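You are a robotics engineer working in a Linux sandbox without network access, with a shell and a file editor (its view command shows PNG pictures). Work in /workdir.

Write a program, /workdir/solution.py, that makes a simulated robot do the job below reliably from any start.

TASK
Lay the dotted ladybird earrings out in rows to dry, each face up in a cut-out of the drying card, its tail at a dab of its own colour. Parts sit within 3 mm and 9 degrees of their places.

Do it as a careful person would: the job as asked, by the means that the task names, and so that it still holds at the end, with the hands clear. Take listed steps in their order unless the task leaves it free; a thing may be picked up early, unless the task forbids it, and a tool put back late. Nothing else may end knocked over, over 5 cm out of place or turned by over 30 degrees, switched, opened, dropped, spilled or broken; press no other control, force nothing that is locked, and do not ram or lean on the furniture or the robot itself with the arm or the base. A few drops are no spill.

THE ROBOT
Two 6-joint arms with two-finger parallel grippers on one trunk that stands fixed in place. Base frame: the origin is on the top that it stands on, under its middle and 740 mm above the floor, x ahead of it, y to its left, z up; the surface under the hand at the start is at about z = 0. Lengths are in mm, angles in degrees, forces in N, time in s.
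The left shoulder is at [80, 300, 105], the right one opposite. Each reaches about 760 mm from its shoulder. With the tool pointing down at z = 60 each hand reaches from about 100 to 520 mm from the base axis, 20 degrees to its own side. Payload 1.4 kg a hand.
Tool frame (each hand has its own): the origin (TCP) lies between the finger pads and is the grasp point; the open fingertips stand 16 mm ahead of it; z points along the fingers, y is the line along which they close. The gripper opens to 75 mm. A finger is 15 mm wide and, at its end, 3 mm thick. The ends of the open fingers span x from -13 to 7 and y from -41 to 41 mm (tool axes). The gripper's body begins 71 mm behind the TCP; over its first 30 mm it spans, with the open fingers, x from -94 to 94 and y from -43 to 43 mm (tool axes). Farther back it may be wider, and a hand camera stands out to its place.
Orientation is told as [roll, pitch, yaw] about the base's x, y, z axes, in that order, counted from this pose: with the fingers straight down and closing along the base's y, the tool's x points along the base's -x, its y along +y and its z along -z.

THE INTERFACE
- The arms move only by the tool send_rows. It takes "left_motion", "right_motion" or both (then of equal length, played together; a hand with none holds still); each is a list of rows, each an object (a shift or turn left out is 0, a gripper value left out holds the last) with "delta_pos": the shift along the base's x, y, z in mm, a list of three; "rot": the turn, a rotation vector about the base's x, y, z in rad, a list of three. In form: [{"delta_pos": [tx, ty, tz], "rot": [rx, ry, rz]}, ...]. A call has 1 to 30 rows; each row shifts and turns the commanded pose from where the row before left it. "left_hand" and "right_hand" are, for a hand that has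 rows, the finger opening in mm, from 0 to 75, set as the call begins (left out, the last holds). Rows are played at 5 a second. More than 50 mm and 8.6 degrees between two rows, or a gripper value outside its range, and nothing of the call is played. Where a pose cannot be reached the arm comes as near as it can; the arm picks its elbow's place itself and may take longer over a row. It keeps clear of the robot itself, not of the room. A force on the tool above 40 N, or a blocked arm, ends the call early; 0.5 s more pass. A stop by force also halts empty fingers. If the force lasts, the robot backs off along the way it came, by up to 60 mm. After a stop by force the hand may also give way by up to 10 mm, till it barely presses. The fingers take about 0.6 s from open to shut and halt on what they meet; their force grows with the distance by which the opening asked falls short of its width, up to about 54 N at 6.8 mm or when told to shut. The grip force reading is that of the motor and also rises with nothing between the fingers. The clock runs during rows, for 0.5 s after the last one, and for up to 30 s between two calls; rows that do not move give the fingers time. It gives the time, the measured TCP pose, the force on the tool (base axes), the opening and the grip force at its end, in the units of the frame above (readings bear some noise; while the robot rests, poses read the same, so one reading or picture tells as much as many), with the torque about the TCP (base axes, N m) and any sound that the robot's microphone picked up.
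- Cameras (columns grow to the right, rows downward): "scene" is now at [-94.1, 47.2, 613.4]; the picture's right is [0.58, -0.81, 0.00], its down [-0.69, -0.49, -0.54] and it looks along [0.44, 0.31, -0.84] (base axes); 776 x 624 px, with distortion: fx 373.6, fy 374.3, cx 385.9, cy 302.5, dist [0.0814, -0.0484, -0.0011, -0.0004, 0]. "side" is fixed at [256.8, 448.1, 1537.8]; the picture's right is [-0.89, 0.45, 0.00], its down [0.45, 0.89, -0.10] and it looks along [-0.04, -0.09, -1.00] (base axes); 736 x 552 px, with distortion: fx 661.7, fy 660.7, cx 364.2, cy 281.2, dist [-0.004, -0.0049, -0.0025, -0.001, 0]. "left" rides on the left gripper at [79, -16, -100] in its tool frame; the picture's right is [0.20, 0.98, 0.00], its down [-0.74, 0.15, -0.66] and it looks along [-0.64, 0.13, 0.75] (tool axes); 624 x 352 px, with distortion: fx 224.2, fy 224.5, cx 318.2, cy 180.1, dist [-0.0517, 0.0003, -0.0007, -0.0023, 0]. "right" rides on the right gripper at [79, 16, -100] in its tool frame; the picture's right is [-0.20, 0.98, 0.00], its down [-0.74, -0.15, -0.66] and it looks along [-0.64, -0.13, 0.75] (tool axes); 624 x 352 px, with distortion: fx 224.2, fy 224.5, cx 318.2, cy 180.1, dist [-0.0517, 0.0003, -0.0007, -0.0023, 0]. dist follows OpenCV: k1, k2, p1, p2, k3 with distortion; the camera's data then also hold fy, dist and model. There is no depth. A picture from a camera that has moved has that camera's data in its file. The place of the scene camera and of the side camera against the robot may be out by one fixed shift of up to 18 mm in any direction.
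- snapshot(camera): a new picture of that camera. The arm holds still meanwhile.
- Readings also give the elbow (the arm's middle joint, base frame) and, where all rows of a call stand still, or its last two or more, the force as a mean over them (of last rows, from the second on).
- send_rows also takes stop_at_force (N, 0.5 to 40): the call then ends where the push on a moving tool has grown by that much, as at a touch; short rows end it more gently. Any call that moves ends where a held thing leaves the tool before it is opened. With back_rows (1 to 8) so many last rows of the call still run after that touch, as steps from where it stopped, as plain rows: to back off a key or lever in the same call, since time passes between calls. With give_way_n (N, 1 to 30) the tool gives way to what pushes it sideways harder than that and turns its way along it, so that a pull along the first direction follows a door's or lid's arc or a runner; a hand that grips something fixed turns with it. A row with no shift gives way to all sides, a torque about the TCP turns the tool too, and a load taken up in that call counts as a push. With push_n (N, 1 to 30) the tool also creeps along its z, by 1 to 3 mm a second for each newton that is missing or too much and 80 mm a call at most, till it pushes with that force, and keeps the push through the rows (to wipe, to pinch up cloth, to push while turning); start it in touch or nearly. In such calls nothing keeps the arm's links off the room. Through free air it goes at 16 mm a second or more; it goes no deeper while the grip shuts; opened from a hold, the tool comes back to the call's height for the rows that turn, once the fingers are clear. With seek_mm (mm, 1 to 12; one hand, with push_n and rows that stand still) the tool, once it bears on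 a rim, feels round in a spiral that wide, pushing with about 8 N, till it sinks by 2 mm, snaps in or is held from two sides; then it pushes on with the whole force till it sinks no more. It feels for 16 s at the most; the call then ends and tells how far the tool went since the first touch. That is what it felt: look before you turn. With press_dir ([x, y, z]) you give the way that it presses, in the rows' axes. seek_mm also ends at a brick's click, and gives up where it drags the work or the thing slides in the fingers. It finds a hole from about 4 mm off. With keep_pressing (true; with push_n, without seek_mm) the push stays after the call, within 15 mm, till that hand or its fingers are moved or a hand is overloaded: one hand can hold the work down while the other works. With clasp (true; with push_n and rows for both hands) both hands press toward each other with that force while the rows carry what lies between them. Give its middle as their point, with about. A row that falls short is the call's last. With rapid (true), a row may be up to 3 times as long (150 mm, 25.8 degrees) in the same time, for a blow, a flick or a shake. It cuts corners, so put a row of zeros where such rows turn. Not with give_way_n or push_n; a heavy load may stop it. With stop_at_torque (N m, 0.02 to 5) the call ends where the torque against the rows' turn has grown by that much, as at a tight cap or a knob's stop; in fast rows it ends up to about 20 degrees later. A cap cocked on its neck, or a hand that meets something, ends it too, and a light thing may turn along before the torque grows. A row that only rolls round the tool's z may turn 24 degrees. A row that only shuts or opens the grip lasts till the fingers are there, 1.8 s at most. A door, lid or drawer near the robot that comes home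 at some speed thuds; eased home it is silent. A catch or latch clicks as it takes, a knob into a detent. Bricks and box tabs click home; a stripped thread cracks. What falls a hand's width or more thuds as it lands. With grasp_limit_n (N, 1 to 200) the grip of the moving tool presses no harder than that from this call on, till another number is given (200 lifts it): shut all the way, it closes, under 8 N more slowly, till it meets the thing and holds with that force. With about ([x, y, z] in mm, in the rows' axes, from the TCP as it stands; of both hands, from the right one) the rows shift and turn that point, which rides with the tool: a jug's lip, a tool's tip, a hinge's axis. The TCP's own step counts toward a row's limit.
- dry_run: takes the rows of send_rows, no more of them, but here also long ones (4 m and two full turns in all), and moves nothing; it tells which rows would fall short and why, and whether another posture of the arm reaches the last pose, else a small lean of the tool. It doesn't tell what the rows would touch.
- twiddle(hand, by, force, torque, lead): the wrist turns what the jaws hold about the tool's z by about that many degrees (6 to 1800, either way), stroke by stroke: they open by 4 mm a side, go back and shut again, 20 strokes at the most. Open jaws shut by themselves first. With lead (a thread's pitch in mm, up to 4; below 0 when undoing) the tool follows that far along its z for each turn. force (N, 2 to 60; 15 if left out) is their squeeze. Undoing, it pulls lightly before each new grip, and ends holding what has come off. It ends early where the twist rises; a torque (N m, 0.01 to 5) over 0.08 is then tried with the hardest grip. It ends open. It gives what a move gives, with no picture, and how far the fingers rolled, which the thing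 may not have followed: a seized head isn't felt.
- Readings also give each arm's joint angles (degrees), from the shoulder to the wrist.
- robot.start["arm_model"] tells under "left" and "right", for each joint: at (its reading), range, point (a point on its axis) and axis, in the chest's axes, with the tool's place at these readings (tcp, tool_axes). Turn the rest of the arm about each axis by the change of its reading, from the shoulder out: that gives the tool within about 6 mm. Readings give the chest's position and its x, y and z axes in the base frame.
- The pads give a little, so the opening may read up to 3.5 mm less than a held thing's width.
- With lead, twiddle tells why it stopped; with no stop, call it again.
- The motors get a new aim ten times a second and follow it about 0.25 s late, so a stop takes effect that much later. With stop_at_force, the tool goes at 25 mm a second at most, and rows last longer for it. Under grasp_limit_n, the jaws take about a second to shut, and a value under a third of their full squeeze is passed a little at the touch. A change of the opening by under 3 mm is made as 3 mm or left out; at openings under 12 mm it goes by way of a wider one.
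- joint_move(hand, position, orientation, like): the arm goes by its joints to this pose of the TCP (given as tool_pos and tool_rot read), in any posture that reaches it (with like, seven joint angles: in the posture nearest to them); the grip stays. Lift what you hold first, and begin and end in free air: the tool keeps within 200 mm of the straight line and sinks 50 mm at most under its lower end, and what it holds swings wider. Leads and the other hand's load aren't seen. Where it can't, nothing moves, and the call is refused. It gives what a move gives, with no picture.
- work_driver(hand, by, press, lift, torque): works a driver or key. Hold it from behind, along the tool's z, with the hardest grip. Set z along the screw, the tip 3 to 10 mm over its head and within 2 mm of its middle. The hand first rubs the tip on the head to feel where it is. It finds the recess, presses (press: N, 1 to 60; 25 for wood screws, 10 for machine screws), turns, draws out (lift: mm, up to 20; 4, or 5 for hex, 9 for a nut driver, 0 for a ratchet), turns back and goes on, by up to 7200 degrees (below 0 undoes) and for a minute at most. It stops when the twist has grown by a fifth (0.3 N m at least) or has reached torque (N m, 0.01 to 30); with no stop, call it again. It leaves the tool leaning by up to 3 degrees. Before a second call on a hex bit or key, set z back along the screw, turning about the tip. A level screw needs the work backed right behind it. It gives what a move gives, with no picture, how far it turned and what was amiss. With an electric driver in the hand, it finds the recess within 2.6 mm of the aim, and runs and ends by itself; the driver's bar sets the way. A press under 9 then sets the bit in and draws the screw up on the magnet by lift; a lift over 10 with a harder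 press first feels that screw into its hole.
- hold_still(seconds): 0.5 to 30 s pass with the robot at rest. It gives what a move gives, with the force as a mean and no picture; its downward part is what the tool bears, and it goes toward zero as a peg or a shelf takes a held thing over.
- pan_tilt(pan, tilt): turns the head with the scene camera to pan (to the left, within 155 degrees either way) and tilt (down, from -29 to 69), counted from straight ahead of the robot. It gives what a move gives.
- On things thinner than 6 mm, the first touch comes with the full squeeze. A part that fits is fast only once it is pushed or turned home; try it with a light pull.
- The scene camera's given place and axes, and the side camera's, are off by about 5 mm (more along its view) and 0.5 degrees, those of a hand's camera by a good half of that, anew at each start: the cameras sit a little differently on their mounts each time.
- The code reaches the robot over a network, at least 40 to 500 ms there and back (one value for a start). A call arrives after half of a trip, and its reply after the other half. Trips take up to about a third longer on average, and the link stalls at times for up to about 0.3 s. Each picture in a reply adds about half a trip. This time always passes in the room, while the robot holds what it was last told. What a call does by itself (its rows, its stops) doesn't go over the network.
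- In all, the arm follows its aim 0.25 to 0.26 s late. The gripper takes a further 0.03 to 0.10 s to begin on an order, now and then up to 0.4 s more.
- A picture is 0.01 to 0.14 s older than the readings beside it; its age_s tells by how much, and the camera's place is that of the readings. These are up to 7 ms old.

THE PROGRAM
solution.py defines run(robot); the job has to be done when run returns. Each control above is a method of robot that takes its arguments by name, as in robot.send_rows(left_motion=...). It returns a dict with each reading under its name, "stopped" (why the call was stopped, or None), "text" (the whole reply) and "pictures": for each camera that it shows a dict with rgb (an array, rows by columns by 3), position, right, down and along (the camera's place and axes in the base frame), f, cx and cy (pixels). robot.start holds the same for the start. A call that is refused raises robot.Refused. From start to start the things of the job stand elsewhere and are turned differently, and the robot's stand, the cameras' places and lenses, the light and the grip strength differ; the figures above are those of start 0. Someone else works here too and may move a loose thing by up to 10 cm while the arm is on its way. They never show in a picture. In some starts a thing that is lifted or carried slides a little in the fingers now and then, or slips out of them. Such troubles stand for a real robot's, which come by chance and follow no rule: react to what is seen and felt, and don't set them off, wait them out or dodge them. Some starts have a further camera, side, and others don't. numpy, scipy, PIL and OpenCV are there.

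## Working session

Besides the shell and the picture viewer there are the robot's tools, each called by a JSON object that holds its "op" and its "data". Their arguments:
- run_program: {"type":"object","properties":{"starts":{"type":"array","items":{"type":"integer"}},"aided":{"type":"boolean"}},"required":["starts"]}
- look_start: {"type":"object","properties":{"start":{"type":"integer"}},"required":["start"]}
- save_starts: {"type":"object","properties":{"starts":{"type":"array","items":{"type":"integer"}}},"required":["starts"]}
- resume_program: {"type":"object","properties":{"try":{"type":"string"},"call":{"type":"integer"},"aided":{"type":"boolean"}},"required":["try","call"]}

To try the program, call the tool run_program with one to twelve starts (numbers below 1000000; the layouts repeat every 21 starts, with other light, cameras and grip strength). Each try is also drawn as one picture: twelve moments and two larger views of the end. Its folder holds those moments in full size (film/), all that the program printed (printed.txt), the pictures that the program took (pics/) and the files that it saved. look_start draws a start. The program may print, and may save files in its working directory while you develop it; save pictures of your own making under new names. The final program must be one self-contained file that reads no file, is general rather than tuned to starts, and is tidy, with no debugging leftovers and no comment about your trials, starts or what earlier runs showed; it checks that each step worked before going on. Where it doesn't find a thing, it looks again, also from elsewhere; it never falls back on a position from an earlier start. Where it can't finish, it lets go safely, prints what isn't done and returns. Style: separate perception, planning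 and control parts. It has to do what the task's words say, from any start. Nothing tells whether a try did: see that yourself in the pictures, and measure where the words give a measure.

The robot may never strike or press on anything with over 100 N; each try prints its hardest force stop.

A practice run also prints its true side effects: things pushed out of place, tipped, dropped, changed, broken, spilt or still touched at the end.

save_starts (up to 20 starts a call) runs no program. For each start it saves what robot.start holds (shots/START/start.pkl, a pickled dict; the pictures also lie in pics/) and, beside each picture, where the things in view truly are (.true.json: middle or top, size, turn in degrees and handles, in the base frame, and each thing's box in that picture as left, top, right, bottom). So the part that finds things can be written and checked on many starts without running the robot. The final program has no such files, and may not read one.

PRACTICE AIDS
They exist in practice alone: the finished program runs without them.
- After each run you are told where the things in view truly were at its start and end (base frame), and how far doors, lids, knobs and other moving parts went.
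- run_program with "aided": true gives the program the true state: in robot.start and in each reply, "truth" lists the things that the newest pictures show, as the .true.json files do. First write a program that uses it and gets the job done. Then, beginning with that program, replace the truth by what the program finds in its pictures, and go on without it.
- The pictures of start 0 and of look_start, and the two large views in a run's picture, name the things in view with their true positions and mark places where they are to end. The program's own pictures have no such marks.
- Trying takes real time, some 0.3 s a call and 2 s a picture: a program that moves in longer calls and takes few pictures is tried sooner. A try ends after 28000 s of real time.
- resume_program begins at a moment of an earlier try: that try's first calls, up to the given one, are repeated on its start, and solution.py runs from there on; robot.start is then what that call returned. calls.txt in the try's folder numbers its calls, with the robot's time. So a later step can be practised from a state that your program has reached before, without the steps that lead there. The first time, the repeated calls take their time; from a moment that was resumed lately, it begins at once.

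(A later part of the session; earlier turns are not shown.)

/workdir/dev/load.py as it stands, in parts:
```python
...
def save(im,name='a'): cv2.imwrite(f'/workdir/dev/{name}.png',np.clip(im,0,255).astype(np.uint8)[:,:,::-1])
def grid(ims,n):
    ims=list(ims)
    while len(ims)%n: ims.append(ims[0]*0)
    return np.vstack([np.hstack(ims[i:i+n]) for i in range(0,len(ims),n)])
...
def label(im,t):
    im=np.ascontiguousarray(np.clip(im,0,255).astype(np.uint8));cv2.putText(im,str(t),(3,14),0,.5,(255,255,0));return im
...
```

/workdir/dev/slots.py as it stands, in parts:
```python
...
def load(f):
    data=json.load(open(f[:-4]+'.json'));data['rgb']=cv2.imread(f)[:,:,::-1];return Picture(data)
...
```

{"op": "run_program", "data": {"starts": [210,211,212,213,214,215,216,217,218,219,220]}}

```text
start 210: the program ran to its end; ended at 1020 s after 600 calls; force stops 0; side effects: none; picture: runs/042_start210/film.png
truly, at the start (base frame, mm): drying card middle [275.0, 360.0, 6.0], turned -90.0 degrees; red ladybird earring middle [198.0, 116.0, 5.0], turned -117.0 degrees; red ladybird earring middle [59.0, 149.0, 5.0], turned -59.0 degrees; yellow ladybird earring middle [227.0, 765.0, 5.0], turned 116.0 degrees; yellow ladybird earring middle [47.0, 627.0, 5.0], turned -42.0 degrees; green ladybird earring middle [148.0, 314.0, 5.0], turned -7.0 degrees; green ladybird earring middle [255.0, 647.0, 5.0], turned -103.0 degrees; white ladybird earring middle [406.0, 136.0, 5.0], turned -47.0 degrees; white ladybird earring middle [373.0, 674.0, 5.0], turned -73.0 degrees; green ladybird earring middle [371.0, 9.0, 5.0], turned -126.0 degrees; green ladybird earring middle [104.0, 599.0, 5.0], turned 157.0 degrees; white ladybird earring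 middle [341.0, 93.0, 5.0], turned -74.0 degrees; white ladybird earring middle [362.0, 627.0, 5.0], turned -87.0 degrees; red ladybird earring middle [271.0, 111.0, 5.0], turned 107.0 degrees; red ladybird earring middle [267.0, 160.0, 5.0], turned -121.0 degrees; yellow ladybird earring middle [418.0, 525.0, 5.0], turned 12.0 degrees
truly, at the end (base frame, mm): drying card middle [275.0, 360.0, 6.0], turned -90.0 degrees; red ladybird earring middle [245.0, 306.0, 13.0], turned -91.0 degrees; red ladybird earring middle [246.0, 341.0, 13.0], turned -90.0 degrees; yellow ladybird earring middle [323.0, 414.0, 13.0], turned -90.0 degrees; yellow ladybird earring middle [244.0, 234.0, 13.0], turned -90.0 degrees; green ladybird earring middle [246.0, 485.0, 13.0], turned -90.0 degrees; green ladybird earring middle [322.0, 341.0, 13.0], turned -90.0 degrees; white ladybird earring middle [245.0, 414.0, 13.0], turned -90.0 degrees; white ladybird earring middle [323.0, 270.0, 13.0], turned -90.0 degrees; green ladybird earring middle [323.0, 306.0, 13.0], turned -89.0 degrees; green ladybird earring middle [245.0, 450.0, 13.0], turned -90.0 degrees; white ladybird earring middle [245.0, 378.0, 13.0], turned -90.0 degrees; white ladybird earring middle [322.0, 233.0, 13.0], turned -91.0 degrees; red ladybird earring middle [323.0, 450.0, 13.0], turned -90.0 degrees; red ladybird earring middle [323.0, 485.0, 13.0], turned -90.0 degrees; yellow ladybird earring middle [323.0, 378.0, 13.0], turned -90.0 degrees
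All earrings lie in their cut-outs.

start 211: the program ran to its end; ended at 1313 s after 797 calls; force stops 0; side effects: none; picture: runs/042_start211/film.png
truly, at the start (base frame, mm): drying card middle [263.0, 59.0, 6.0], turned -92.0 degrees; red ladybird earring middle [272.0, -143.0, 5.0], turned -135.0 degrees; red ladybird earring middle [178.0, -210.0, 5.0], turned 154.0 degrees; yellow ladybird earring middle [234.0, 367.0, 5.0], turned 129.0 degrees; green ladybird earring middle [120.0, -165.0, 5.0], turned 34.0 degrees; green ladybird earring middle [267.0, 431.0, 5.0], turned -128.0 degrees; white ladybird earring middle [396.0, -2.0, 5.0], turned 89.0 degrees; white ladybird earring middle [408.0, 364.0, 5.0], turned 107.0 degrees; green ladybird earring middle [441.0, -201.0, 5.0], turned -93.0 degrees; green ladybird earring middle [166.0, 285.0, 5.0], turned 144.0 degrees; white ladybird earring middle [413.0, -148.0, 5.0], turned 165.0 degrees; white ladybird earring middle [376.0, 265.0, 5.0], turned -87.0 degrees; red ladybird earring middle [314.0, -228.0, 5.0], turned -70.0 degrees; red ladybird earring middle [336.0, -171.0, 5.0], turned 43.0 degrees; yellow ladybird earring middle [388.0, 204.0, 5.0], turned -18.0 degrees; yellow ladybird earring middle [294.0, 298.0, 5.0], turned -58.0 degrees
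truly, at the end (base frame, mm): drying card middle [188.0, 58.0, 6.0], turned -94.0 degrees; red ladybird earring middle [244.0, 181.0, 13.0], turned -93.0 degrees; red ladybird earring middle [241.0, 145.0, 13.0], turned -93.0 degrees; yellow ladybird earring middle [150.0, -66.0, 13.0], turned -94.0 degrees; yellow ladybird earring middle [240.0, 109.0, 13.0], turned -93.0 degrees; green ladybird earring middle [235.0, 37.0, 13.0], turned -94.0 degrees; green ladybird earring middle [166.0, 186.0, 13.0], turned -94.0 degrees; white ladybird earring middle [231.0, -35.0, 13.0], turned -96.0 degrees; white ladybird earring middle [159.0, 78.0, 13.0], turned -94.0 degrees; green ladybird earring middle [163.0, 150.0, 13.0], turned -95.0 degrees; green ladybird earring middle [232.0, 1.0, 13.0], turned -95.0 degrees; white ladybird earring middle [227.0, -69.0, 13.0], turned -93.0 degrees; white ladybird earring middle [161.0, 114.0, 13.0], turned -94.0 degrees; red ladybird earring middle [157.0, 43.0, 13.0], turned -94.0 degrees; red ladybird earring middle [154.0, 6.0, 13.0], turned -94.0 degrees; yellow ladybird earring middle [152.0, -30.0, 13.0], turned -94.0 degrees
All earrings lie in their cut-outs.

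start 212: the program ran to its end; ended at 1109 s after 741 calls; force stops 0; side effects: none; picture: runs/042_start212/film.png
truly, at the start (base frame, mm): drying card middle [276.0, 6.0, 6.0], turned -87.0 degrees; red ladybird earring middle [281.0, -232.0, 5.0], turned -156.0 degrees; red ladybird earring middle [201.0, -222.0, 5.0], turned -40.0 degrees; yellow ladybird earring middle [314.0, 313.0, 5.0], turned -143.0 degrees; yellow ladybird earring middle [187.0, 252.0, 5.0], turned -157.0 degrees; green ladybird earring middle [91.0, -131.0, 5.0], turned -41.0 degrees; green ladybird earring middle [295.0, 420.0, 5.0], turned 77.0 degrees; white ladybird earring middle [429.0, -121.0, 5.0], turned -32.0 degrees; white ladybird earring middle [418.0, 248.0, 5.0], turned -78.0 degrees; green ladybird earring middle [476.0, -268.0, 5.0], turned -116.0 degrees; green ladybird earring middle [-29.0, 129.0, 5.0], turned 21.0 degrees; white ladybird earring middle [372.0, -310.0, 5.0], turned -89.0 degrees; white ladybird earring middle [338.0, 230.0, 5.0], turned 7.0 degrees; red ladybird earring middle [195.0, -295.0, 5.0], turned -110.0 degrees; red ladybird earring middle [388.0, -233.0, 5.0], turned 36.0 degrees; yellow ladybird earring middle [436.0, 31.0, 5.0], turned 144.0 degrees
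truly, at the end (base frame, mm): drying card middle [276.0, 6.0, 6.0], turned -87.0 degrees; red ladybird earring middle [319.0, 98.0, 13.0], turned -88.0 degrees; red ladybird earring middle [250.0, -49.0, 13.0], turned -87.0 degrees; yellow ladybird earring middle [251.0, -85.0, 13.0], turned -87.0 degrees; yellow ladybird earring middle [321.0, 62.0, 13.0], turned -88.0 degrees; green ladybird earring middle [327.0, -45.0, 13.0], turned -88.0 degrees; green ladybird earring middle [242.0, 94.0, 13.0], turned -88.0 degrees; white ladybird earring middle [245.0, 22.0, 13.0], turned -88.0 degrees; white ladybird earring middle [330.0, -116.0, 13.0], turned -86.0 degrees; green ladybird earring middle [324.0, -9.0, 13.0], turned -88.0 degrees; green ladybird earring middle [240.0, 130.0, 13.0], turned -87.0 degrees; white ladybird earring middle [329.0, -81.0, 13.0], turned -88.0 degrees; white ladybird earring middle [244.0, 59.0, 13.0], turned -87.0 degrees; red ladybird earring middle [248.0, -13.0, 13.0], turned -87.0 degrees; red ladybird earring middle [318.0, 134.0, 13.0], turned -86.0 degrees; yellow ladybird earring middle [252.0, -122.0, 13.0], turned -88.0 degrees
All earrings lie in their cut-outs.

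start 213: the program ran to its end; ended at 1348 s after 838 calls; force stops 0; side effects: none; picture: runs/042_start213/film.png
truly, at the start (base frame, mm): drying card middle [275.0, 160.0, 6.0], turned -90.0 degrees; red ladybird earring middle [263.0, -49.0, 5.0], turned -156.0 degrees; red ladybird earring middle [114.0, -178.0, 5.0], turned 77.0 degrees; yellow ladybird earring middle [405.0, 547.0, 5.0], turned 51.0 degrees; yellow ladybird earring middle [-10.0, 353.0, 5.0], turned -24.0 degrees; green ladybird earring middle [120.0, 115.0, 5.0], turned -148.0 degrees; green ladybird earring middle [231.0, 464.0, 5.0], turned 52.0 degrees; white ladybird earring middle [420.0, -45.0, 5.0], turned -32.0 degrees; white ladybird earring middle [352.0, 437.0, 5.0], turned -2.0 degrees; green ladybird earring middle [411.0, -109.0, 5.0], turned 121.0 degrees; green ladybird earring middle [132.0, 249.0, 5.0], turned 142.0 degrees; white ladybird earring middle [325.0, -164.0, 5.0], turned -13.0 degrees; white ladybird earring middle [423.0, 294.0, 5.0], turned -58.0 degrees; red ladybird earring middle [188.0, -168.0, 5.0], turned 124.0 degrees; red ladybird earring middle [319.0, -56.0, 5.0], turned -136.0 degrees; yellow ladybird earring middle [412.0, 368.0, 5.0], turned -73.0 degrees
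truly, at the end (base frame, mm): drying card middle [275.0, 160.0, 6.0], turned -90.0 degrees; red ladybird earring middle [245.0, 143.0, 13.0], turned -90.0 degrees; red ladybird earring middle [322.0, 250.0, 13.0], turned -90.0 degrees; yellow ladybird earring middle [323.0, 178.0, 13.0], turned -90.0 degrees; yellow ladybird earring middle [244.0, 70.0, 13.0], turned -90.0 degrees; green ladybird earring middle [244.0, 250.0, 13.0], turned -90.0 degrees; green ladybird earring middle [323.0, 142.0, 13.0], turned -90.0 degrees; white ladybird earring middle [322.0, 70.0, 13.0], turned -89.0 degrees; white ladybird earring middle [244.0, 214.0, 13.0], turned -90.0 degrees; green ladybird earring middle [322.0, 107.0, 13.0], turned -89.0 degrees; green ladybird earring middle [245.0, 287.0, 13.0], turned -90.0 degrees; white ladybird earring middle [323.0, 34.0, 13.0], turned -89.0 degrees; white ladybird earring middle [245.0, 178.0, 13.0], turned -90.0 degrees; red ladybird earring middle [245.0, 106.0, 13.0], turned -91.0 degrees; red ladybird earring middle [322.0, 286.0, 13.0], turned -90.0 degrees; yellow ladybird earring middle [323.0, 214.0, 13.0], turned -89.0 degrees
All earrings lie in their cut-outs.

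start 214: the program ran to its end; ended at 1504 s after 891 calls; force stops 0; side effects: none; picture: runs/042_start214/film.png
truly, at the start (base frame, mm): drying card middle [242.0, 78.0, 6.0], turned 2.0 degrees; red ladybird earring middle [335.0, -57.0, 5.0], turned 175.0 degrees; red ladybird earring middle [68.0, -132.0, 5.0], turned -112.0 degrees; yellow ladybird earring middle [341.0, 392.0, 5.0], turned -149.0 degrees; yellow ladybird earring middle [125.0, 360.0, 5.0], turned 100.0 degrees; green ladybird earring middle [158.0, -71.0, 5.0], turned 166.0 degrees; green ladybird earring middle [270.0, 394.0, 5.0], turned -85.0 degrees; white ladybird earring middle [442.0, 15.0, 5.0], turned -171.0 degrees; white ladybird earring middle [410.0, 456.0, 5.0], turned -76.0 degrees; green ladybird earring middle [439.0, -160.0, 5.0], turned -140.0 degrees; green ladybird earring middle [296.0, 207.0, 5.0], turned 34.0 degrees; white ladybird earring middle [257.0, -155.0, 5.0], turned 5.0 degrees; white ladybird earring middle [231.0, 205.0, 5.0], turned -60.0 degrees; red ladybird earring middle [242.0, -229.0, 5.0], turned -63.0 degrees; red ladybird earring middle [361.0, -126.0, 5.0], turned 96.0 degrees; yellow ladybird earring middle [447.0, 285.0, 5.0], turned -99.0 degrees
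truly, at the end (base frame, mm): drying card middle [242.0, 78.0, 6.0], turned 2.0 degrees; red ladybird earring middle [115.0, 123.0, 13.0], turned 2.0 degrees; red ladybird earring middle [261.0, 49.0, 13.0], turned 2.0 degrees; yellow ladybird earring middle [223.0, 126.0, 13.0], turned 0.0 degrees; yellow ladybird earring middle [369.0, 52.0, 13.0], turned 0.0 degrees; green ladybird earring middle [117.0, 45.0, 13.0], turned 1.0 degrees; green ladybird earring middle [295.0, 128.0, 13.0], turned 1.0 degrees; white ladybird earring middle [367.0, 130.0, 13.0], turned 0.0 degrees; white ladybird earring middle [332.0, 129.0, 13.0], turned 0.0 degrees; green ladybird earring middle [154.0, 47.0, 13.0], turned 1.0 degrees; green ladybird earring middle [259.0, 127.0, 13.0], turned 1.0 degrees; white ladybird earring middle [189.0, 46.0, 13.0], turned 2.0 degrees; white ladybird earring middle [226.0, 48.0, 13.0], turned 1.0 degrees; red ladybird earring middle [297.0, 50.0, 13.0], turned 2.0 degrees; red ladybird earring middle [151.0, 124.0, 13.0], turned 1.0 degrees; yellow ladybird earring middle [333.0, 51.0, 13.0], turned 0.0 degrees
All earrings lie in their cut-outs.

start 215: the program ran to its end; ended at 4225 s after 2654 calls; force stops 0; side effects: none; picture: runs/042_start215/film.png
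truly, at the start (base frame, mm): drying card middle [244.0, 61.0, 6.0], turned -93.0 degrees; red ladybird earring middle [240.0, -197.0, 5.0], turned -135.0 degrees; red ladybird earring middle [156.0, -241.0, 5.0], turned 43.0 degrees; yellow ladybird earring middle [359.0, 342.0, 5.0], turned -66.0 degrees; yellow ladybird earring middle [283.0, 400.0, 5.0], turned 9.0 degrees; green ladybird earring middle [82.0, -99.0, 5.0], turned 20.0 degrees; green ladybird earring middle [270.0, 330.0, 5.0], turned -56.0 degrees; white ladybird earring middle [402.0, -76.0, 5.0], turned -96.0 degrees; white ladybird earring middle [359.0, 392.0, 5.0], turned 64.0 degrees; green ladybird earring middle [382.0, -305.0, 5.0], turned -29.0 degrees; green ladybird earring middle [198.0, 320.0, 5.0], turned 56.0 degrees; white ladybird earring middle [269.0, -265.0, 5.0], turned 176.0 degrees; white ladybird earring middle [381.0, 183.0, 5.0], turned -69.0 degrees; red ladybird earring middle [204.0, -317.0, 5.0], turned -87.0 degrees; red ladybird earring middle [316.0, -157.0, 5.0], turned -133.0 degrees; yellow ladybird earring middle [340.0, 273.0, 5.0], turned -35.0 degrees
truly, at the end (base frame, mm): drying card middle [244.0, 60.0, 6.0], turned -93.0 degrees; red ladybird earring middle [298.0, 148.0, 13.0], turned -93.0 degrees; red ladybird earring middle [211.0, 7.0, 13.0], turned -93.0 degrees; yellow ladybird earring middle [207.0, -65.0, 13.0], turned -94.0 degrees; yellow ladybird earring middle [296.0, 111.0, 13.0], turned -93.0 degrees; green ladybird earring middle [289.0, 3.0, 13.0], turned -93.0 degrees; green ladybird earring middle [220.0, 151.0, 13.0], turned -93.0 degrees; white ladybird earring middle [285.0, -69.0, 13.0], turned -94.0 degrees; white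 ladybird earring middle [216.0, 115.0, 13.0], turned -92.0 degrees; green ladybird earring middle [291.0, 39.0, 13.0], turned -94.0 degrees; green ladybird earring middle [222.0, 187.0, 13.0], turned -94.0 degrees; white ladybird earring middle [288.0, -32.0, 13.0], turned -93.0 degrees; white ladybird earring middle [215.0, 79.0, 13.0], turned -94.0 degrees; red ladybird earring middle [213.0, 43.0, 13.0], turned -93.0 degrees; red ladybird earring middle [299.0, 183.0, 13.0], turned -93.0 degrees; yellow ladybird earring middle [294.0, 76.0, 13.0], turned -93.0 degrees
Not done: no earring was seated at these dabs: red, yellow, green, green, green, white, white, red, red, yellow, yellow

start 216: the program ran to its end; ended at 1706 s after 867 calls; force stops 0; side effects: none; picture: runs/042_start216/film.png
truly, at the start (base frame, mm): drying card middle [245.0, 2.0, 6.0], turned 12.0 degrees; red ladybird earring middle [204.0, -182.0, 5.0], turned 77.0 degrees; yellow ladybird earring middle [387.0, 355.0, 5.0], turned 13.0 degrees; yellow ladybird earring middle [338.0, 246.0, 5.0], turned -99.0 degrees; green ladybird earring middle [265.0, -217.0, 5.0], turned 149.0 degrees; green ladybird earring middle [260.0, 280.0, 5.0], turned -166.0 degrees; white ladybird earring middle [442.0, -237.0, 5.0], turned 81.0 degrees; white ladybird earring middle [455.0, 322.0, 5.0], turned -60.0 degrees; green ladybird earring middle [527.0, -301.0, 5.0], turned 60.0 degrees; green ladybird earring middle [154.0, 189.0, 5.0], turned -169.0 degrees; white ladybird earring middle [340.0, -317.0, 5.0], turned 5.0 degrees; white ladybird earring middle [352.0, 169.0, 5.0], turned 13.0 degrees; red ladybird earring middle [231.0, -303.0, 5.0], turned 174.0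 degrees; red ladybird earring middle [367.0, -197.0, 5.0], turned -87.0 degrees; yellow ladybird earring middle [438.0, 166.0, 5.0], turned -36.0 degrees; yellow ladybird earring middle [239.0, 229.0, 5.0], turned 93.0 degrees
truly, at the end (base frame, mm): drying card middle [245.0, 2.0, 6.0], turned 12.0 degrees; red ladybird earring middle [112.0, 23.0, 13.0], turned 11.0 degrees; red ladybird earring middle [304.0, -17.0, 13.0], turned 12.0 degrees; yellow ladybird earring middle [340.0, -9.0, 13.0], turned 11.0 degrees; yellow ladybird earring middle [218.0, 45.0, 13.0], turned 11.0 degrees; green ladybird earring middle [163.0, -46.0, 13.0], turned 12.0 degrees; green ladybird earring middle [288.0, 60.0, 13.0], turned 11.0 degrees; white ladybird earring middle [234.0, -31.0, 13.0], turned 13.0 degrees; white ladybird earring middle [360.0, 75.0, 13.0], turned 11.0 degrees; green ladybird earring middle [128.0, -55.0, 13.0], turned 12.0 degrees; green ladybird earring middle [253.0, 52.0, 13.0], turned 12.0 degrees; white ladybird earring middle [198.0, -39.0, 13.0], turned 11.0 degrees; white ladybird earring middle [323.0, 67.0, 13.0], turned 12.0 degrees; red ladybird earring middle [268.0, -24.0, 13.0], turned 12.0 degrees; red ladybird earring middle [147.0, 30.0, 13.0], turned 12.0 degrees; yellow ladybird earring middle [374.0, -2.0, 13.0], turned 12.0 degrees
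All earrings lie in their cut-outs.

start 217: the program ran to its end; ended at 1117 s after 765 calls; force stops 0; side effects: none; picture: runs/042_start217/film.png
truly, at the start (base frame, mm): drying card middle [261.0, 342.0, 6.0], turned -90.0 degrees; red ladybird earring middle [293.0, 141.0, 5.0], turned -120.0 degrees; red ladybird earring middle [127.0, 219.0, 5.0], turned -77.0 degrees; yellow ladybird earring middle [354.0, 682.0, 5.0], turned -107.0 degrees; yellow ladybird earring middle [157.0, 606.0, 5.0], turned 170.0 degrees; green ladybird earring middle [89.0, 110.0, 5.0], turned -25.0 degrees; green ladybird earring middle [277.0, 634.0, 5.0], turned 29.0 degrees; white ladybird earring middle [389.0, 149.0, 5.0], turned 1.0 degrees; white ladybird earring middle [430.0, 581.0, 5.0], turned -93.0 degrees; green ladybird earring middle [449.0, 39.0, 5.0], turned 95.0 degrees; green ladybird earring middle [21.0, 433.0, 5.0], turned -5.0 degrees; white ladybird earring middle [393.0, 34.0, 5.0], turned 172.0 degrees; white ladybird earring middle [355.0, 556.0, 5.0], turned -63.0 degrees; red ladybird earring middle [165.0, 107.0, 5.0], turned 139.0 degrees; red ladybird earring middle [435.0, 130.0, 5.0], turned -158.0 degrees; yellow ladybird earring middle [425.0, 454.0, 5.0], turned 178.0 degrees
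truly, at the end (base frame, mm): drying card middle [321.0, 361.0, 6.0], turned -89.0 degrees; red ladybird earring middle [367.0, 487.0, 13.0], turned -89.0 degrees; red ladybird earring middle [292.0, 306.0, 13.0], turned -89.0 degrees; yellow ladybird earring middle [368.0, 416.0, 13.0], turned -88.0 degrees; yellow ladybird earring middle [293.0, 234.0, 13.0], turned -89.0 degrees; green ladybird earring middle [289.0, 486.0, 13.0], turned -90.0 degrees; green ladybird earring middle [370.0, 344.0, 13.0], turned -89.0 degrees; white ladybird earring middle [291.0, 378.0, 13.0], turned -89.0 degrees; white ladybird earring middle [371.0, 272.0, 13.0], turned -88.0 degrees; green ladybird earring middle [370.0, 307.0, 13.0], turned -88.0 degrees; green ladybird earring middle [290.0, 450.0, 13.0], turned -89.0 degrees; white ladybird earring middle [371.0, 236.0, 13.0], turned -89.0 degrees; white ladybird earring middle [290.0, 414.0, 13.0], turned -90.0 degrees; red ladybird earring middle [291.0, 342.0, 13.0], turned -89.0 degrees; red ladybird earring middle [369.0, 452.0, 13.0], turned -88.0 degrees; yellow ladybird earring middle [369.0, 380.0, 13.0], turned -89.0 degrees
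All earrings lie in their cut-outs.

start 218: the program ran to its end; ended at 1036 s after 674 calls; force stops 0; side effects: none; picture: runs/042_start218/film.png
truly, at the start (base frame, mm): drying card middle [251.0, -1.0, 6.0], turned 172.0 degrees; red ladybird earring middle [275.0, -183.0, 5.0], turned 101.0 degrees; red ladybird earring middle [234.0, -327.0, 5.0], turned 20.0 degrees; yellow ladybird earring middle [351.0, 230.0, 5.0], turned -166.0 degrees; yellow ladybird earring middle [43.0, 172.0, 5.0], turned 176.0 degrees; green ladybird earring middle [148.0, -153.0, 5.0], turned 45.0 degrees; green ladybird earring middle [200.0, 208.0, 5.0], turned -133.0 degrees; white ladybird earring middle [428.0, -190.0, 5.0], turned -120.0 degrees; white ladybird earring middle [267.0, 350.0, 5.0], turned -132.0 degrees; green ladybird earring middle [397.0, -397.0, 5.0], turned -20.0 degrees; green ladybird earring middle [126.0, 184.0, 5.0], turned -104.0 degrees; white ladybird earring middle [319.0, -373.0, 5.0], turned 126.0 degrees; white ladybird earring middle [343.0, 166.0, 5.0], turned -9.0 degrees; red ladybird earring middle [345.0, -302.0, 5.0], turned 66.0 degrees; red ladybird earring middle [359.0, -158.0, 5.0], turned 150.0 degrees; yellow ladybird earring middle [389.0, 146.0, 5.0], turned -159.0 degrees
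truly, at the end (base frame, mm): drying card middle [251.0, -1.0, 6.0], turned 172.0 degrees; red ladybird earring middle [333.0, -62.0, 13.0], turned 172.0 degrees; red ladybird earring middle [368.0, -68.0, 13.0], turned 171.0 degrees; yellow ladybird earring middle [166.0, 42.0, 13.0], turned 172.0 degrees; yellow ladybird earring middle [261.0, -52.0, 13.0], turned 172.0 degrees; green ladybird earring middle [343.0, 16.0, 13.0], turned 170.0 degrees; green ladybird earring middle [226.0, -46.0, 13.0], turned 172.0 degrees; white ladybird earring middle [155.0, -35.0, 13.0], turned 172.0 degrees; white ladybird earring middle [272.0, 26.0, 13.0], turned 172.0 degrees; green ladybird earring middle [380.0, 10.0, 13.0], turned 172.0 degrees; green ladybird earring middle [190.0, -41.0, 13.0], turned 171.0 degrees; white ladybird earring middle [119.0, -31.0, 13.0], turned 172.0 degrees; white ladybird earring middle [309.0, 21.0, 13.0], turned 173.0 degrees; red ladybird earring middle [201.0, 36.0, 13.0], turned 172.0 degrees; red ladybird earring middle [237.0, 31.0, 13.0], turned 172.0 degrees; yellow ladybird earring middle [129.0, 46.0, 13.0], turned 172.0 degrees
All earrings lie in their cut-outs.

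start 219: the program ran to its end; ended at 980 s after 598 calls; force stops 0; side effects: none; picture: runs/042_start219/film.png
truly, at the start (base frame, mm): drying card middle [223.0, 306.0, 6.0], turned -93.0 degrees; red ladybird earring middle [167.0, 77.0, 5.0], turned -150.0 degrees; red ladybird earring middle [84.0, -10.0, 5.0], turned -105.0 degrees; yellow ladybird earring middle [319.0, 649.0, 5.0], turned -115.0 degrees; yellow ladybird earring middle [15.0, 439.0, 5.0], turned 41.0 degrees; green ladybird earring middle [59.0, 141.0, 5.0], turned 56.0 degrees; green ladybird earring middle [186.0, 609.0, 5.0], turned -164.0 degrees; white ladybird earring middle [348.0, 168.0, 5.0], turned 178.0 degrees; white ladybird earring middle [265.0, 640.0, 5.0], turned 168.0 degrees; green ladybird earring middle [457.0, -41.0, 5.0], turned -102.0 degrees; green ladybird earring middle [55.0, 511.0, 5.0], turned -2.0 degrees; white ladybird earring middle [229.0, 69.0, 5.0], turned -42.0 degrees; white ladybird earring middle [298.0, 506.0, 5.0], turned -39.0 degrees; red ladybird earring middle [215.0, -41.0, 5.0], turned -93.0 degrees; red ladybird earring middle [336.0, 79.0, 5.0], turned -107.0 degrees; yellow ladybird earring middle [355.0, 325.0, 5.0], turned -52.0 degrees
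truly, at the end (base frame, mm): drying card middle [223.0, 306.0, 6.0], turned -93.0 degrees; red ladybird earring middle [276.0, 393.0, 13.0], turned -93.0 degrees; red ladybird earring middle [191.0, 253.0, 13.0], turned -93.0 degrees; yellow ladybird earring middle [274.0, 357.0, 13.0], turned -92.0 degrees; yellow ladybird earring middle [189.0, 217.0, 13.0], turned -93.0 degrees; green ladybird earring middle [200.0, 433.0, 13.0], turned -94.0 degrees; green ladybird earring middle [268.0, 250.0, 13.0], turned -91.0 degrees; white ladybird earring middle [197.0, 361.0, 13.0], turned -93.0 degrees; white ladybird earring middle [195.0, 325.0, 13.0], turned -93.0 degrees; green ladybird earring middle [198.0, 397.0, 13.0], turned -93.0 degrees; green ladybird earring middle [270.0, 285.0, 13.0], turned -93.0 degrees; white ladybird earring middle [266.0, 213.0, 13.0], turned -93.0 degrees; white ladybird earring middle [264.0, 177.0, 13.0], turned -93.0 degrees; red ladybird earring middle [193.0, 289.0, 13.0], turned -93.0 degrees; red ladybird earring middle [277.0, 429.0, 13.0], turned -93.0 degrees; yellow ladybird earring middle [272.0, 321.0, 13.0], turned -93.0 degrees
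All earrings lie in their cut-outs.

start 220: the program ran to its end; ended at 991 s after 636 calls; force stops 0; side effects: none; picture: runs/042_start220/film.png
truly, at the start (base frame, mm): drying card middle [225.0, 410.0, 6.0], turned -90.0 degrees; red ladybird earring middle [254.0, 199.0, 5.0], turned -130.0 degrees; red ladybird earring middle [74.0, 87.0, 5.0], turned 156.0 degrees; yellow ladybird earring middle [215.0, 756.0, 5.0], turned -22.0 degrees; yellow ladybird earring middle [88.0, 620.0, 5.0], turned -106.0 degrees; green ladybird earring middle [129.0, 173.0, 5.0], turned -162.0 degrees; green ladybird earring middle [283.0, 682.0, 5.0], turned -124.0 degrees; white ladybird earring middle [361.0, 294.0, 5.0], turned 4.0 degrees; white ladybird earring middle [389.0, 656.0, 5.0], turned -158.0 degrees; green ladybird earring middle [356.0, 84.0, 5.0], turned -71.0 degrees; green ladybird earring middle [15.0, 446.0, 5.0], turned 113.0 degrees; white ladybird earring middle [176.0, 188.0, 5.0], turned -12.0 degrees; white ladybird earring middle [281.0, 610.0, 5.0], turned -58.0 degrees; red ladybird earring middle [227.0, 103.0, 5.0], turned 63.0 degrees; red ladybird earring middle [326.0, 144.0, 5.0], turned 166.0 degrees; yellow ladybird earring middle [357.0, 544.0, 5.0], turned 21.0 degrees
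truly, at the end (base frame, mm): drying card middle [225.0, 410.0, 6.0], turned -90.0 degrees; red ladybird earring middle [273.0, 536.0, 13.0], turned -89.0 degrees; red ladybird earring middle [273.0, 500.0, 13.0], turned -90.0 degrees; yellow ladybird earring middle [195.0, 320.0, 13.0], turned -90.0 degrees; yellow ladybird earring middle [272.0, 428.0, 13.0], turned -89.0 degrees; green ladybird earring middle [196.0, 500.0, 13.0], turned -89.0 degrees; green ladybird earring middle [272.0, 392.0, 13.0], turned -90.0 degrees; white ladybird earring middle [195.0, 464.0, 13.0], turned -91.0 degrees; white ladybird earring middle [272.0, 320.0, 13.0], turned -90.0 degrees; green ladybird earring middle [272.0, 356.0, 13.0], turned -90.0 degrees; green ladybird earring middle [195.0, 536.0, 13.0], turned -91.0 degrees; white ladybird earring middle [195.0, 428.0, 13.0], turned -90.0 degrees; white ladybird earring middle [273.0, 284.0, 13.0], turned -89.0 degrees; red ladybird earring middle [194.0, 392.0, 13.0], turned -91.0 degrees; red ladybird earring middle [195.0, 356.0, 13.0], turned -90.0 degrees; yellow ladybird earring middle [195.0, 284.0, 13.0], turned -90.0 degrees
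All earrings lie in their cut-outs.
```

```bash
cd /workdir; md5sum solution.py runs/042_start210/solution.py; python3 dev/slots.py 042 210 211 212 213 214 215 216 217 218 219 220
```

```text
3821c7421c946ac3aaeb4422c8f0396c  solution.py
3821c7421c946ac3aaeb4422c8f0396c  runs/042_start210/solution.py
```

View /workdir/dev/a.png

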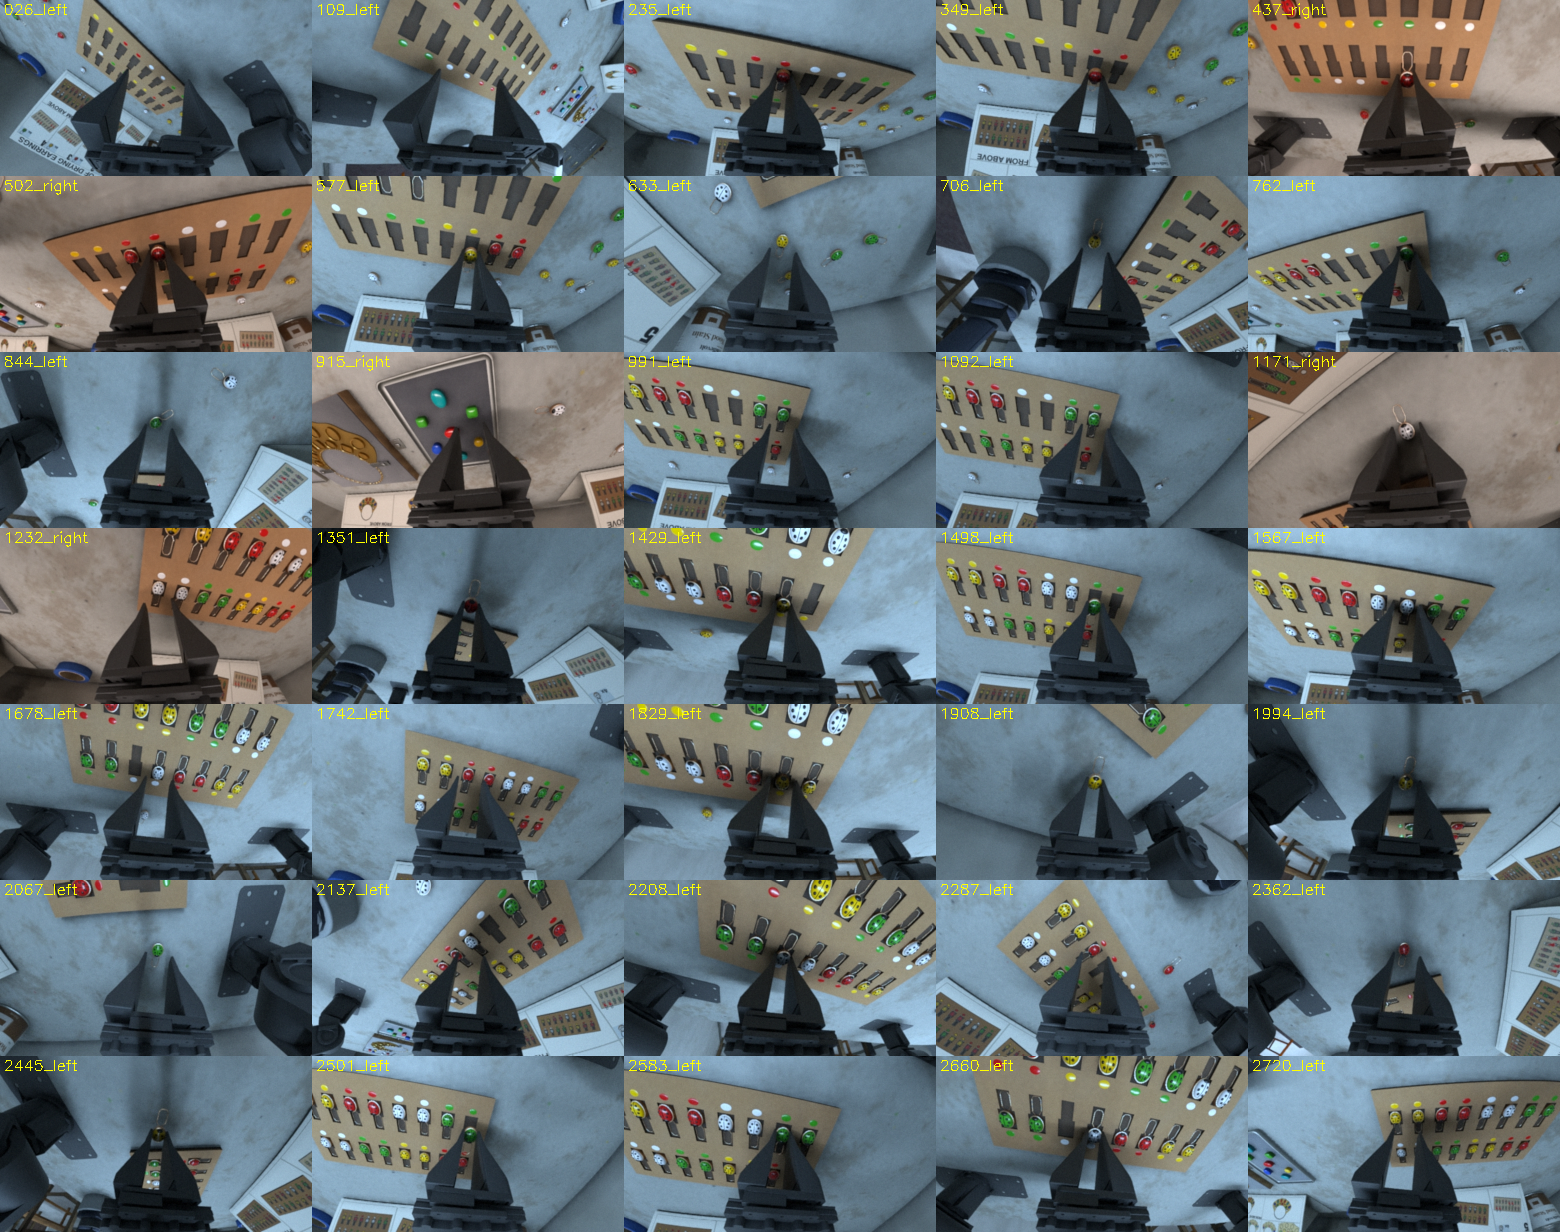

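```bash
cd /workdir; md5sum solution.py; cp -r src dev/old/src_v13; cp solution.py dev/old/solution_v13.py; cat > dev/z215.py <<'E'
exec(open('/workdir/dev/load.py').read())
num=lambda f:int(f.split('/')[-1].split('_')[0])
fs=sorted(glob.glob('/workdir/runs/042_start215/pics/*.png'),key=num)
hand=[f for f in fs if 'left' in f or 'right' in f]
print(len(fs),len(hand),[num(f) for f in fs if 'scene' in f][1::3])
last=None;s=''
for f in hand:
    c=f.split('_')[-1][0]
    if c!=last: s+=f' {c}{num(f)}'; last=c
print(s)
T=[label(cv2.resize(cv2.imread(f)[:,:,::-1],(312,176),interpolation=cv2.INTER_AREA),f.split('/')[-1][:-4]) for f in [hand[i] for i in np.linspace(2,len(hand)-1,35).astype(int)]]
save(grid(T,5))
E
python3 dev/z215.py; grep -n "def table_colour" -A22 src/*.py; sed -n '/^def warmth/,/^def dab_votes/p' src/20_card.py; sed -n '/^def dab_votes/,$p' src/20_card.py
```

```text
3821c7421c946ac3aaeb4422c8f0396c  solution.py
722 654 [14, 71, 123, 182, 201, 306, 325, 364, 412, 529, 906, 961, 1043, 1061, 1156, 1238, 1313, 1331, 1629, 1647, 1959, 1977]
 l0 r0 l26 r374 l539 r915 l971 r1166 l1247
src/35_room.py:29:def table_colour(picture, card=None):
src/35_room.py-30-    """The colour of the bare table in a picture, beside the card if that is known; None if none shows."""
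src/35_room.py-31-    points = np.mgrid[0:440:10, -800:800:10, 0:1].reshape(3, -1).T.astype(float)
src/35_room.py-32-    if card is not None:
src/35_room.py-33-        points = points[to_box(apply(inverse(card), points)[:, :2], CARD_HALF) > 15]
src/35_room.py-34-    seen = apply(inverse(picture.pose), points)
src/35_room.py-35-    seen = seen[picture.shows(seen)]
src/35_room.py-36-    seen = seen[np.argsort(np.linalg.norm(seen, axis=1))[:max(400, len(seen) // 2)]]
src/35_room.py-37-    return np.median(sample(picture.rgb, picture.pixels(seen)), 0) if len(seen) > 30 else None
src/35_room.py-38-
src/35_room.py-39-
src/35_room.py-40-def paints(rgb):
src/35_room.py-41-    """How much white-balanced colours look red, yellow and green; about 1 for a match."""
src/35_room.py-42-    red, green, blue = np.moveaxis(rgb, -1, 0)
src/35_room.py-43-    excess = np.stack([(red - 1.45 * np.maximum(green, blue)) / 0.35, (np.minimum(red, 1.25 * green) - 2 * blue) / 0.3,
src/35_room.py-44-                       (green - np.maximum(red, blue)) / 0.3], -1)
src/35_room.py-45-    return np.clip(excess / (rgb.max(-1, keepdims=True) + 0.15), 0, 1.3)
src/35_room.py-46-
src/35_room.py-47-
src/35_room.py-48-def find_spots(top):
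src/35_room.py-49-    """Places in a top view that look like an earring's body, with their colours, the clearest first."""
src/35_room.py-50-    radius = round(19 / top.scale)
src/35_room.py-51-    ring = disk(radius) - np.pad(disk(radius - 1), 1)
def warmth(rgb):
    """Red over blue, from -1 to 1: high on the card, whatever its shade."""
    return (rgb[..., 0] - rgb[..., 2]) / (rgb[..., 0] + rgb[..., 2] + 12.0)


@dataclass
class CardFit:
    seen: np.ndarray          # the card's pose in the camera's frame
    share: float              # share of the edge points in view that were found
    count: int                # their number


def find_edges(picture, image, seen, reach, keep):
    """The strongest rise within reach pixels across each of the kept edge points."""
    points, normals = EDGE_POINTS[keep], EDGE_NORMALS[keep]
    at = picture.pixels(apply(seen, points))
    along = picture.pixels(apply(seen, points + np.cross(normals, (0, 0, 0.5)))) - at
    across = np.c_[along[:, 1], -along[:, 0]] / (np.linalg.norm(along, axis=1)[:, None] + 1e-9)
    outward = ((picture.pixels(apply(seen, points + 0.5 * normals)) - at) * across).sum(1)
    across *= np.sign(outward)[:, None]
    steps = np.arange(-reach - 1, reach + 1.01, 0.25)
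    profile = sample(image, at[:, None] + steps[None, :, None] * across[:, None])
    rise = profile[:, 8:] - profile[:, :-8]
    best = rise.argmax(1)
    rows, peak = np.arange(len(best)), np.clip(best, 2, rise.shape[1] - 3)
    before, top, after = (rise[rows, peak + k] for k in (-2, 0, 2))
    shift = steps[peak + 4] + 0.25 * (before - after) / np.minimum(before - 2 * top + after, -1e-6)
    found = (best == peak) & (top > 3 + 0.12 * np.abs(profile).max(1)) & (np.abs(shift) < reach)
    return points[found], (at + shift[:, None] * across)[found], across[found]


def fit_card(picture, seen, reaches=(6, 4, 2.5, 2)):
    """Refine the card's pose in the camera's frame on its edges; None if too few are found."""
    image = cv2.GaussianBlur(picture.rgb[..., 0] - picture.rgb[..., 2], (0, 0), 0.6)
    prior = np.diag([1 / 8.0] * 3 + [1 / rad(3)] * 3)
    for reach in reaches:
        points = apply(seen, EDGE_POINTS)
        keep = picture.shows(points, reach + 2)
        if keep.sum() < 40:
            return None
        points, edge, across = find_edges(picture, image, seen, reach, keep)
        if len(points) < 30:
            return None
        weights = np.ones(len(points))
        for _ in range(5):
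            trials = seen @ step_pose(np.vstack([np.zeros(6), np.diag([1e-2] * 3 + [1e-4] * 3)]))
            errors = ((picture.pixels(apply(trials, points)) - edge) * across).sum(-1)
            jacobian = ((errors[1:] - errors[0]).T / ([1e-2] * 3 + [1e-4] * 3))
            weights = 1 / (1 + (errors[0] / (reach / 6)) ** 2)
            weight = (jacobian.T * weights) @ jacobian
            seen = seen @ step_pose(-np.linalg.solve(weight + prior ** 2, (jacobian.T * weights) @ errors[0]))
    count = int((np.abs(errors[0]) < 0.7).sum())
    return CardFit(seen, count / keep.sum(), count)


def card_template(scale, size):
    """What the card adds to card_clues, as weights; the middle of the image is its middle."""
    x, y = (np.indices((size, size))[::-1] - (size - 1) / 2) * scale

    def box(x0, x1, y0, half):
        return (x > x0) & (x < x1) & (np.abs(y - y0) < half)

    face = box(-CARD_HALF[0], CARD_HALF[0], 0, CARD_HALF[1])
    border = box(-CARD_HALF[0] - 12, CARD_HALF[0] + 12, 0, CARD_HALF[1] + 12) & ~face
    slots, dabs = np.zeros_like(face), np.zeros_like(face)
    for (tail, middle, _), dab in zip(SLOT_TAILS, DABS):
        for end, half in (SLOT_WIDE, SLOT_NARROW):
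            slots |= box(tail, tail + end, middle, half)
        dabs |= np.hypot(x - dab[0], y - dab[1]) < 5
    top = face & ~slots & ~dabs
    return np.dstack([0.4 * top - 1.0 * border, 0.4 * top - 1.0 * slots, 3.0 * dabs - 0.1 * top]).astype(np.float32)


def card_clues(top):
    """Per cell of a top view: how brown it is, how much lighter than its surroundings, how dab-like."""
    view, valid, scale = 128 * top.rgb, top.valid, top.scale
    brown = np.clip((warmth(view) - 0.12) / 0.15, 0, 1) * (view[..., 1] > view[..., 2])
    light = np.log(view[..., 0] + 8)
    lighter = np.clip((light - cv2.GaussianBlur(light, (0, 0), 14 / scale)) / 0.25, -1, 1)
    hue = view / (view.sum(-1, keepdims=True) + 24)
    card_hue = np.median(hue[brown > 0.9], 0) if (brown > 0.9).any() else hue.mean((0, 1))
    odd = np.clip(np.linalg.norm(hue - card_hue, axis=-1) / 0.15, 0, 1) * (view.max(-1) > 50)
    among_brown = np.clip(2 * cv2.GaussianBlur(brown, (0, 0), 12 / scale) - 0.5, 0, 1)
    return (np.dstack([brown, lighter * among_brown, odd * among_brown]) * valid[..., None]).astype(np.float32)


def search_card(pictures, middle, half, yaws):
    """The card's pose that best explains the pictures, within half of middle and among yaws."""
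    scale, size = 2.5, 153
    clues = card_clues(TopView(pictures, middle, np.asarray(half) + scale * (size - 1) / 2, scale, CARD_TOP))
    template, best = card_template(scale, size), (-np.inf, None)
    for yaw in yaws:
        turn = cv2.getRotationMatrix2D(((size - 1) / 2,) * 2, -np.degrees(yaw), 1.0)
        scores = cv2.matchTemplate(clues, cv2.warpAffine(template, turn, (size, size)), cv2.TM_CCORR)
        _, score, _, at = cv2.minMaxLoc(scores)
        if score > best[0]:
            best = (score, flat_pose(*(np.asarray(middle) - half + scale * np.array(at)), yaw, CARD_TOP))
    return best[1]


# The log ratio of each dab's colour to the card's, at its deepest and when paled by glare.
DEEP_TINTS = np.array([(0.15, -1.6, -1.5), (0.33, 0.37, -2.8), (-1.05, 0.12, -1.1), (0.48, 0.72, 1.1)])
PALE_TINTS = np.array([(0.22, -0.55, -0.35), (0.33, 0.4, -0.2), (-0.55, 0.2, -0.25), (0.25, 0.5, 0.8)])


def read_dabs(picture, seen):
    """Each dab's index in COLOURS, judged against the card beside it; -1 where it can't be told."""
    ring = 2.2 * axis_turn(2, np.arange(6) * np.pi / 3)[:, :, 0]
    offsets = np.vstack([ring, [(0, 0, 0), (0, 12, 0), (0, -12, 0), (-9, 0, 0)]])
    points = apply(seen, (DABS[:, None] + offsets).reshape(-1, 3))
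    clear = picture.shows(points)
    colours = sample(picture.rgb, picture.pixels(points)).reshape(len(DABS), -1, 3)
    tint = np.log((np.median(colours[:, :7], 1) + 4) / (np.median(colours[:, 7:], 1) + 4))
    misses = to_segment(tint[:, None], DEEP_TINTS, PALE_TINTS)
    sure = clear.reshape(len(DABS), -1).all(1) & (misses.min(1) < 0.5 * np.linalg.norm(tint, axis=1))
    return np.where(sure, misses.argmin(1), -1)


def dab_votes(picture, seen, dabs):
def dab_votes(picture, seen, dabs):
    """How many dabs show the colour known for them, less twice those that show another."""
    read = read_dabs(picture, seen)
    both = (read >= 0) & (dabs >= 0)
    return int((read == dabs)[both].sum() - 2 * (read != dabs)[both].sum())


def settle_card(picture, seen, dabs):
    """Fit the card from a rough pose that may be out by whole cut-outs."""
    reaches = (10, 8, 6, 4, 2.5, 2)
    first = fit_card(picture, seen, reaches)
    if first is None:
        return None
    shifts = [(78.0 * row, 36.0 * column, 0.0) for row in (-1, 0, 1) for column in range(-4, 5)]
    poses = [first.seen @ pose(place=shift) for shift in sorted(shifts, key=np.linalg.norm)]
    poses.sort(key=lambda m: -dab_votes(picture, m, dabs))
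    fits = [fit for fit in (fit_card(picture, m, reaches[2:]) for m in poses[:4]) if fit]
    return max(fits, default=None,
               key=lambda fit: fit.share + 0.02 * dab_votes(picture, fit.seen, dabs))
```

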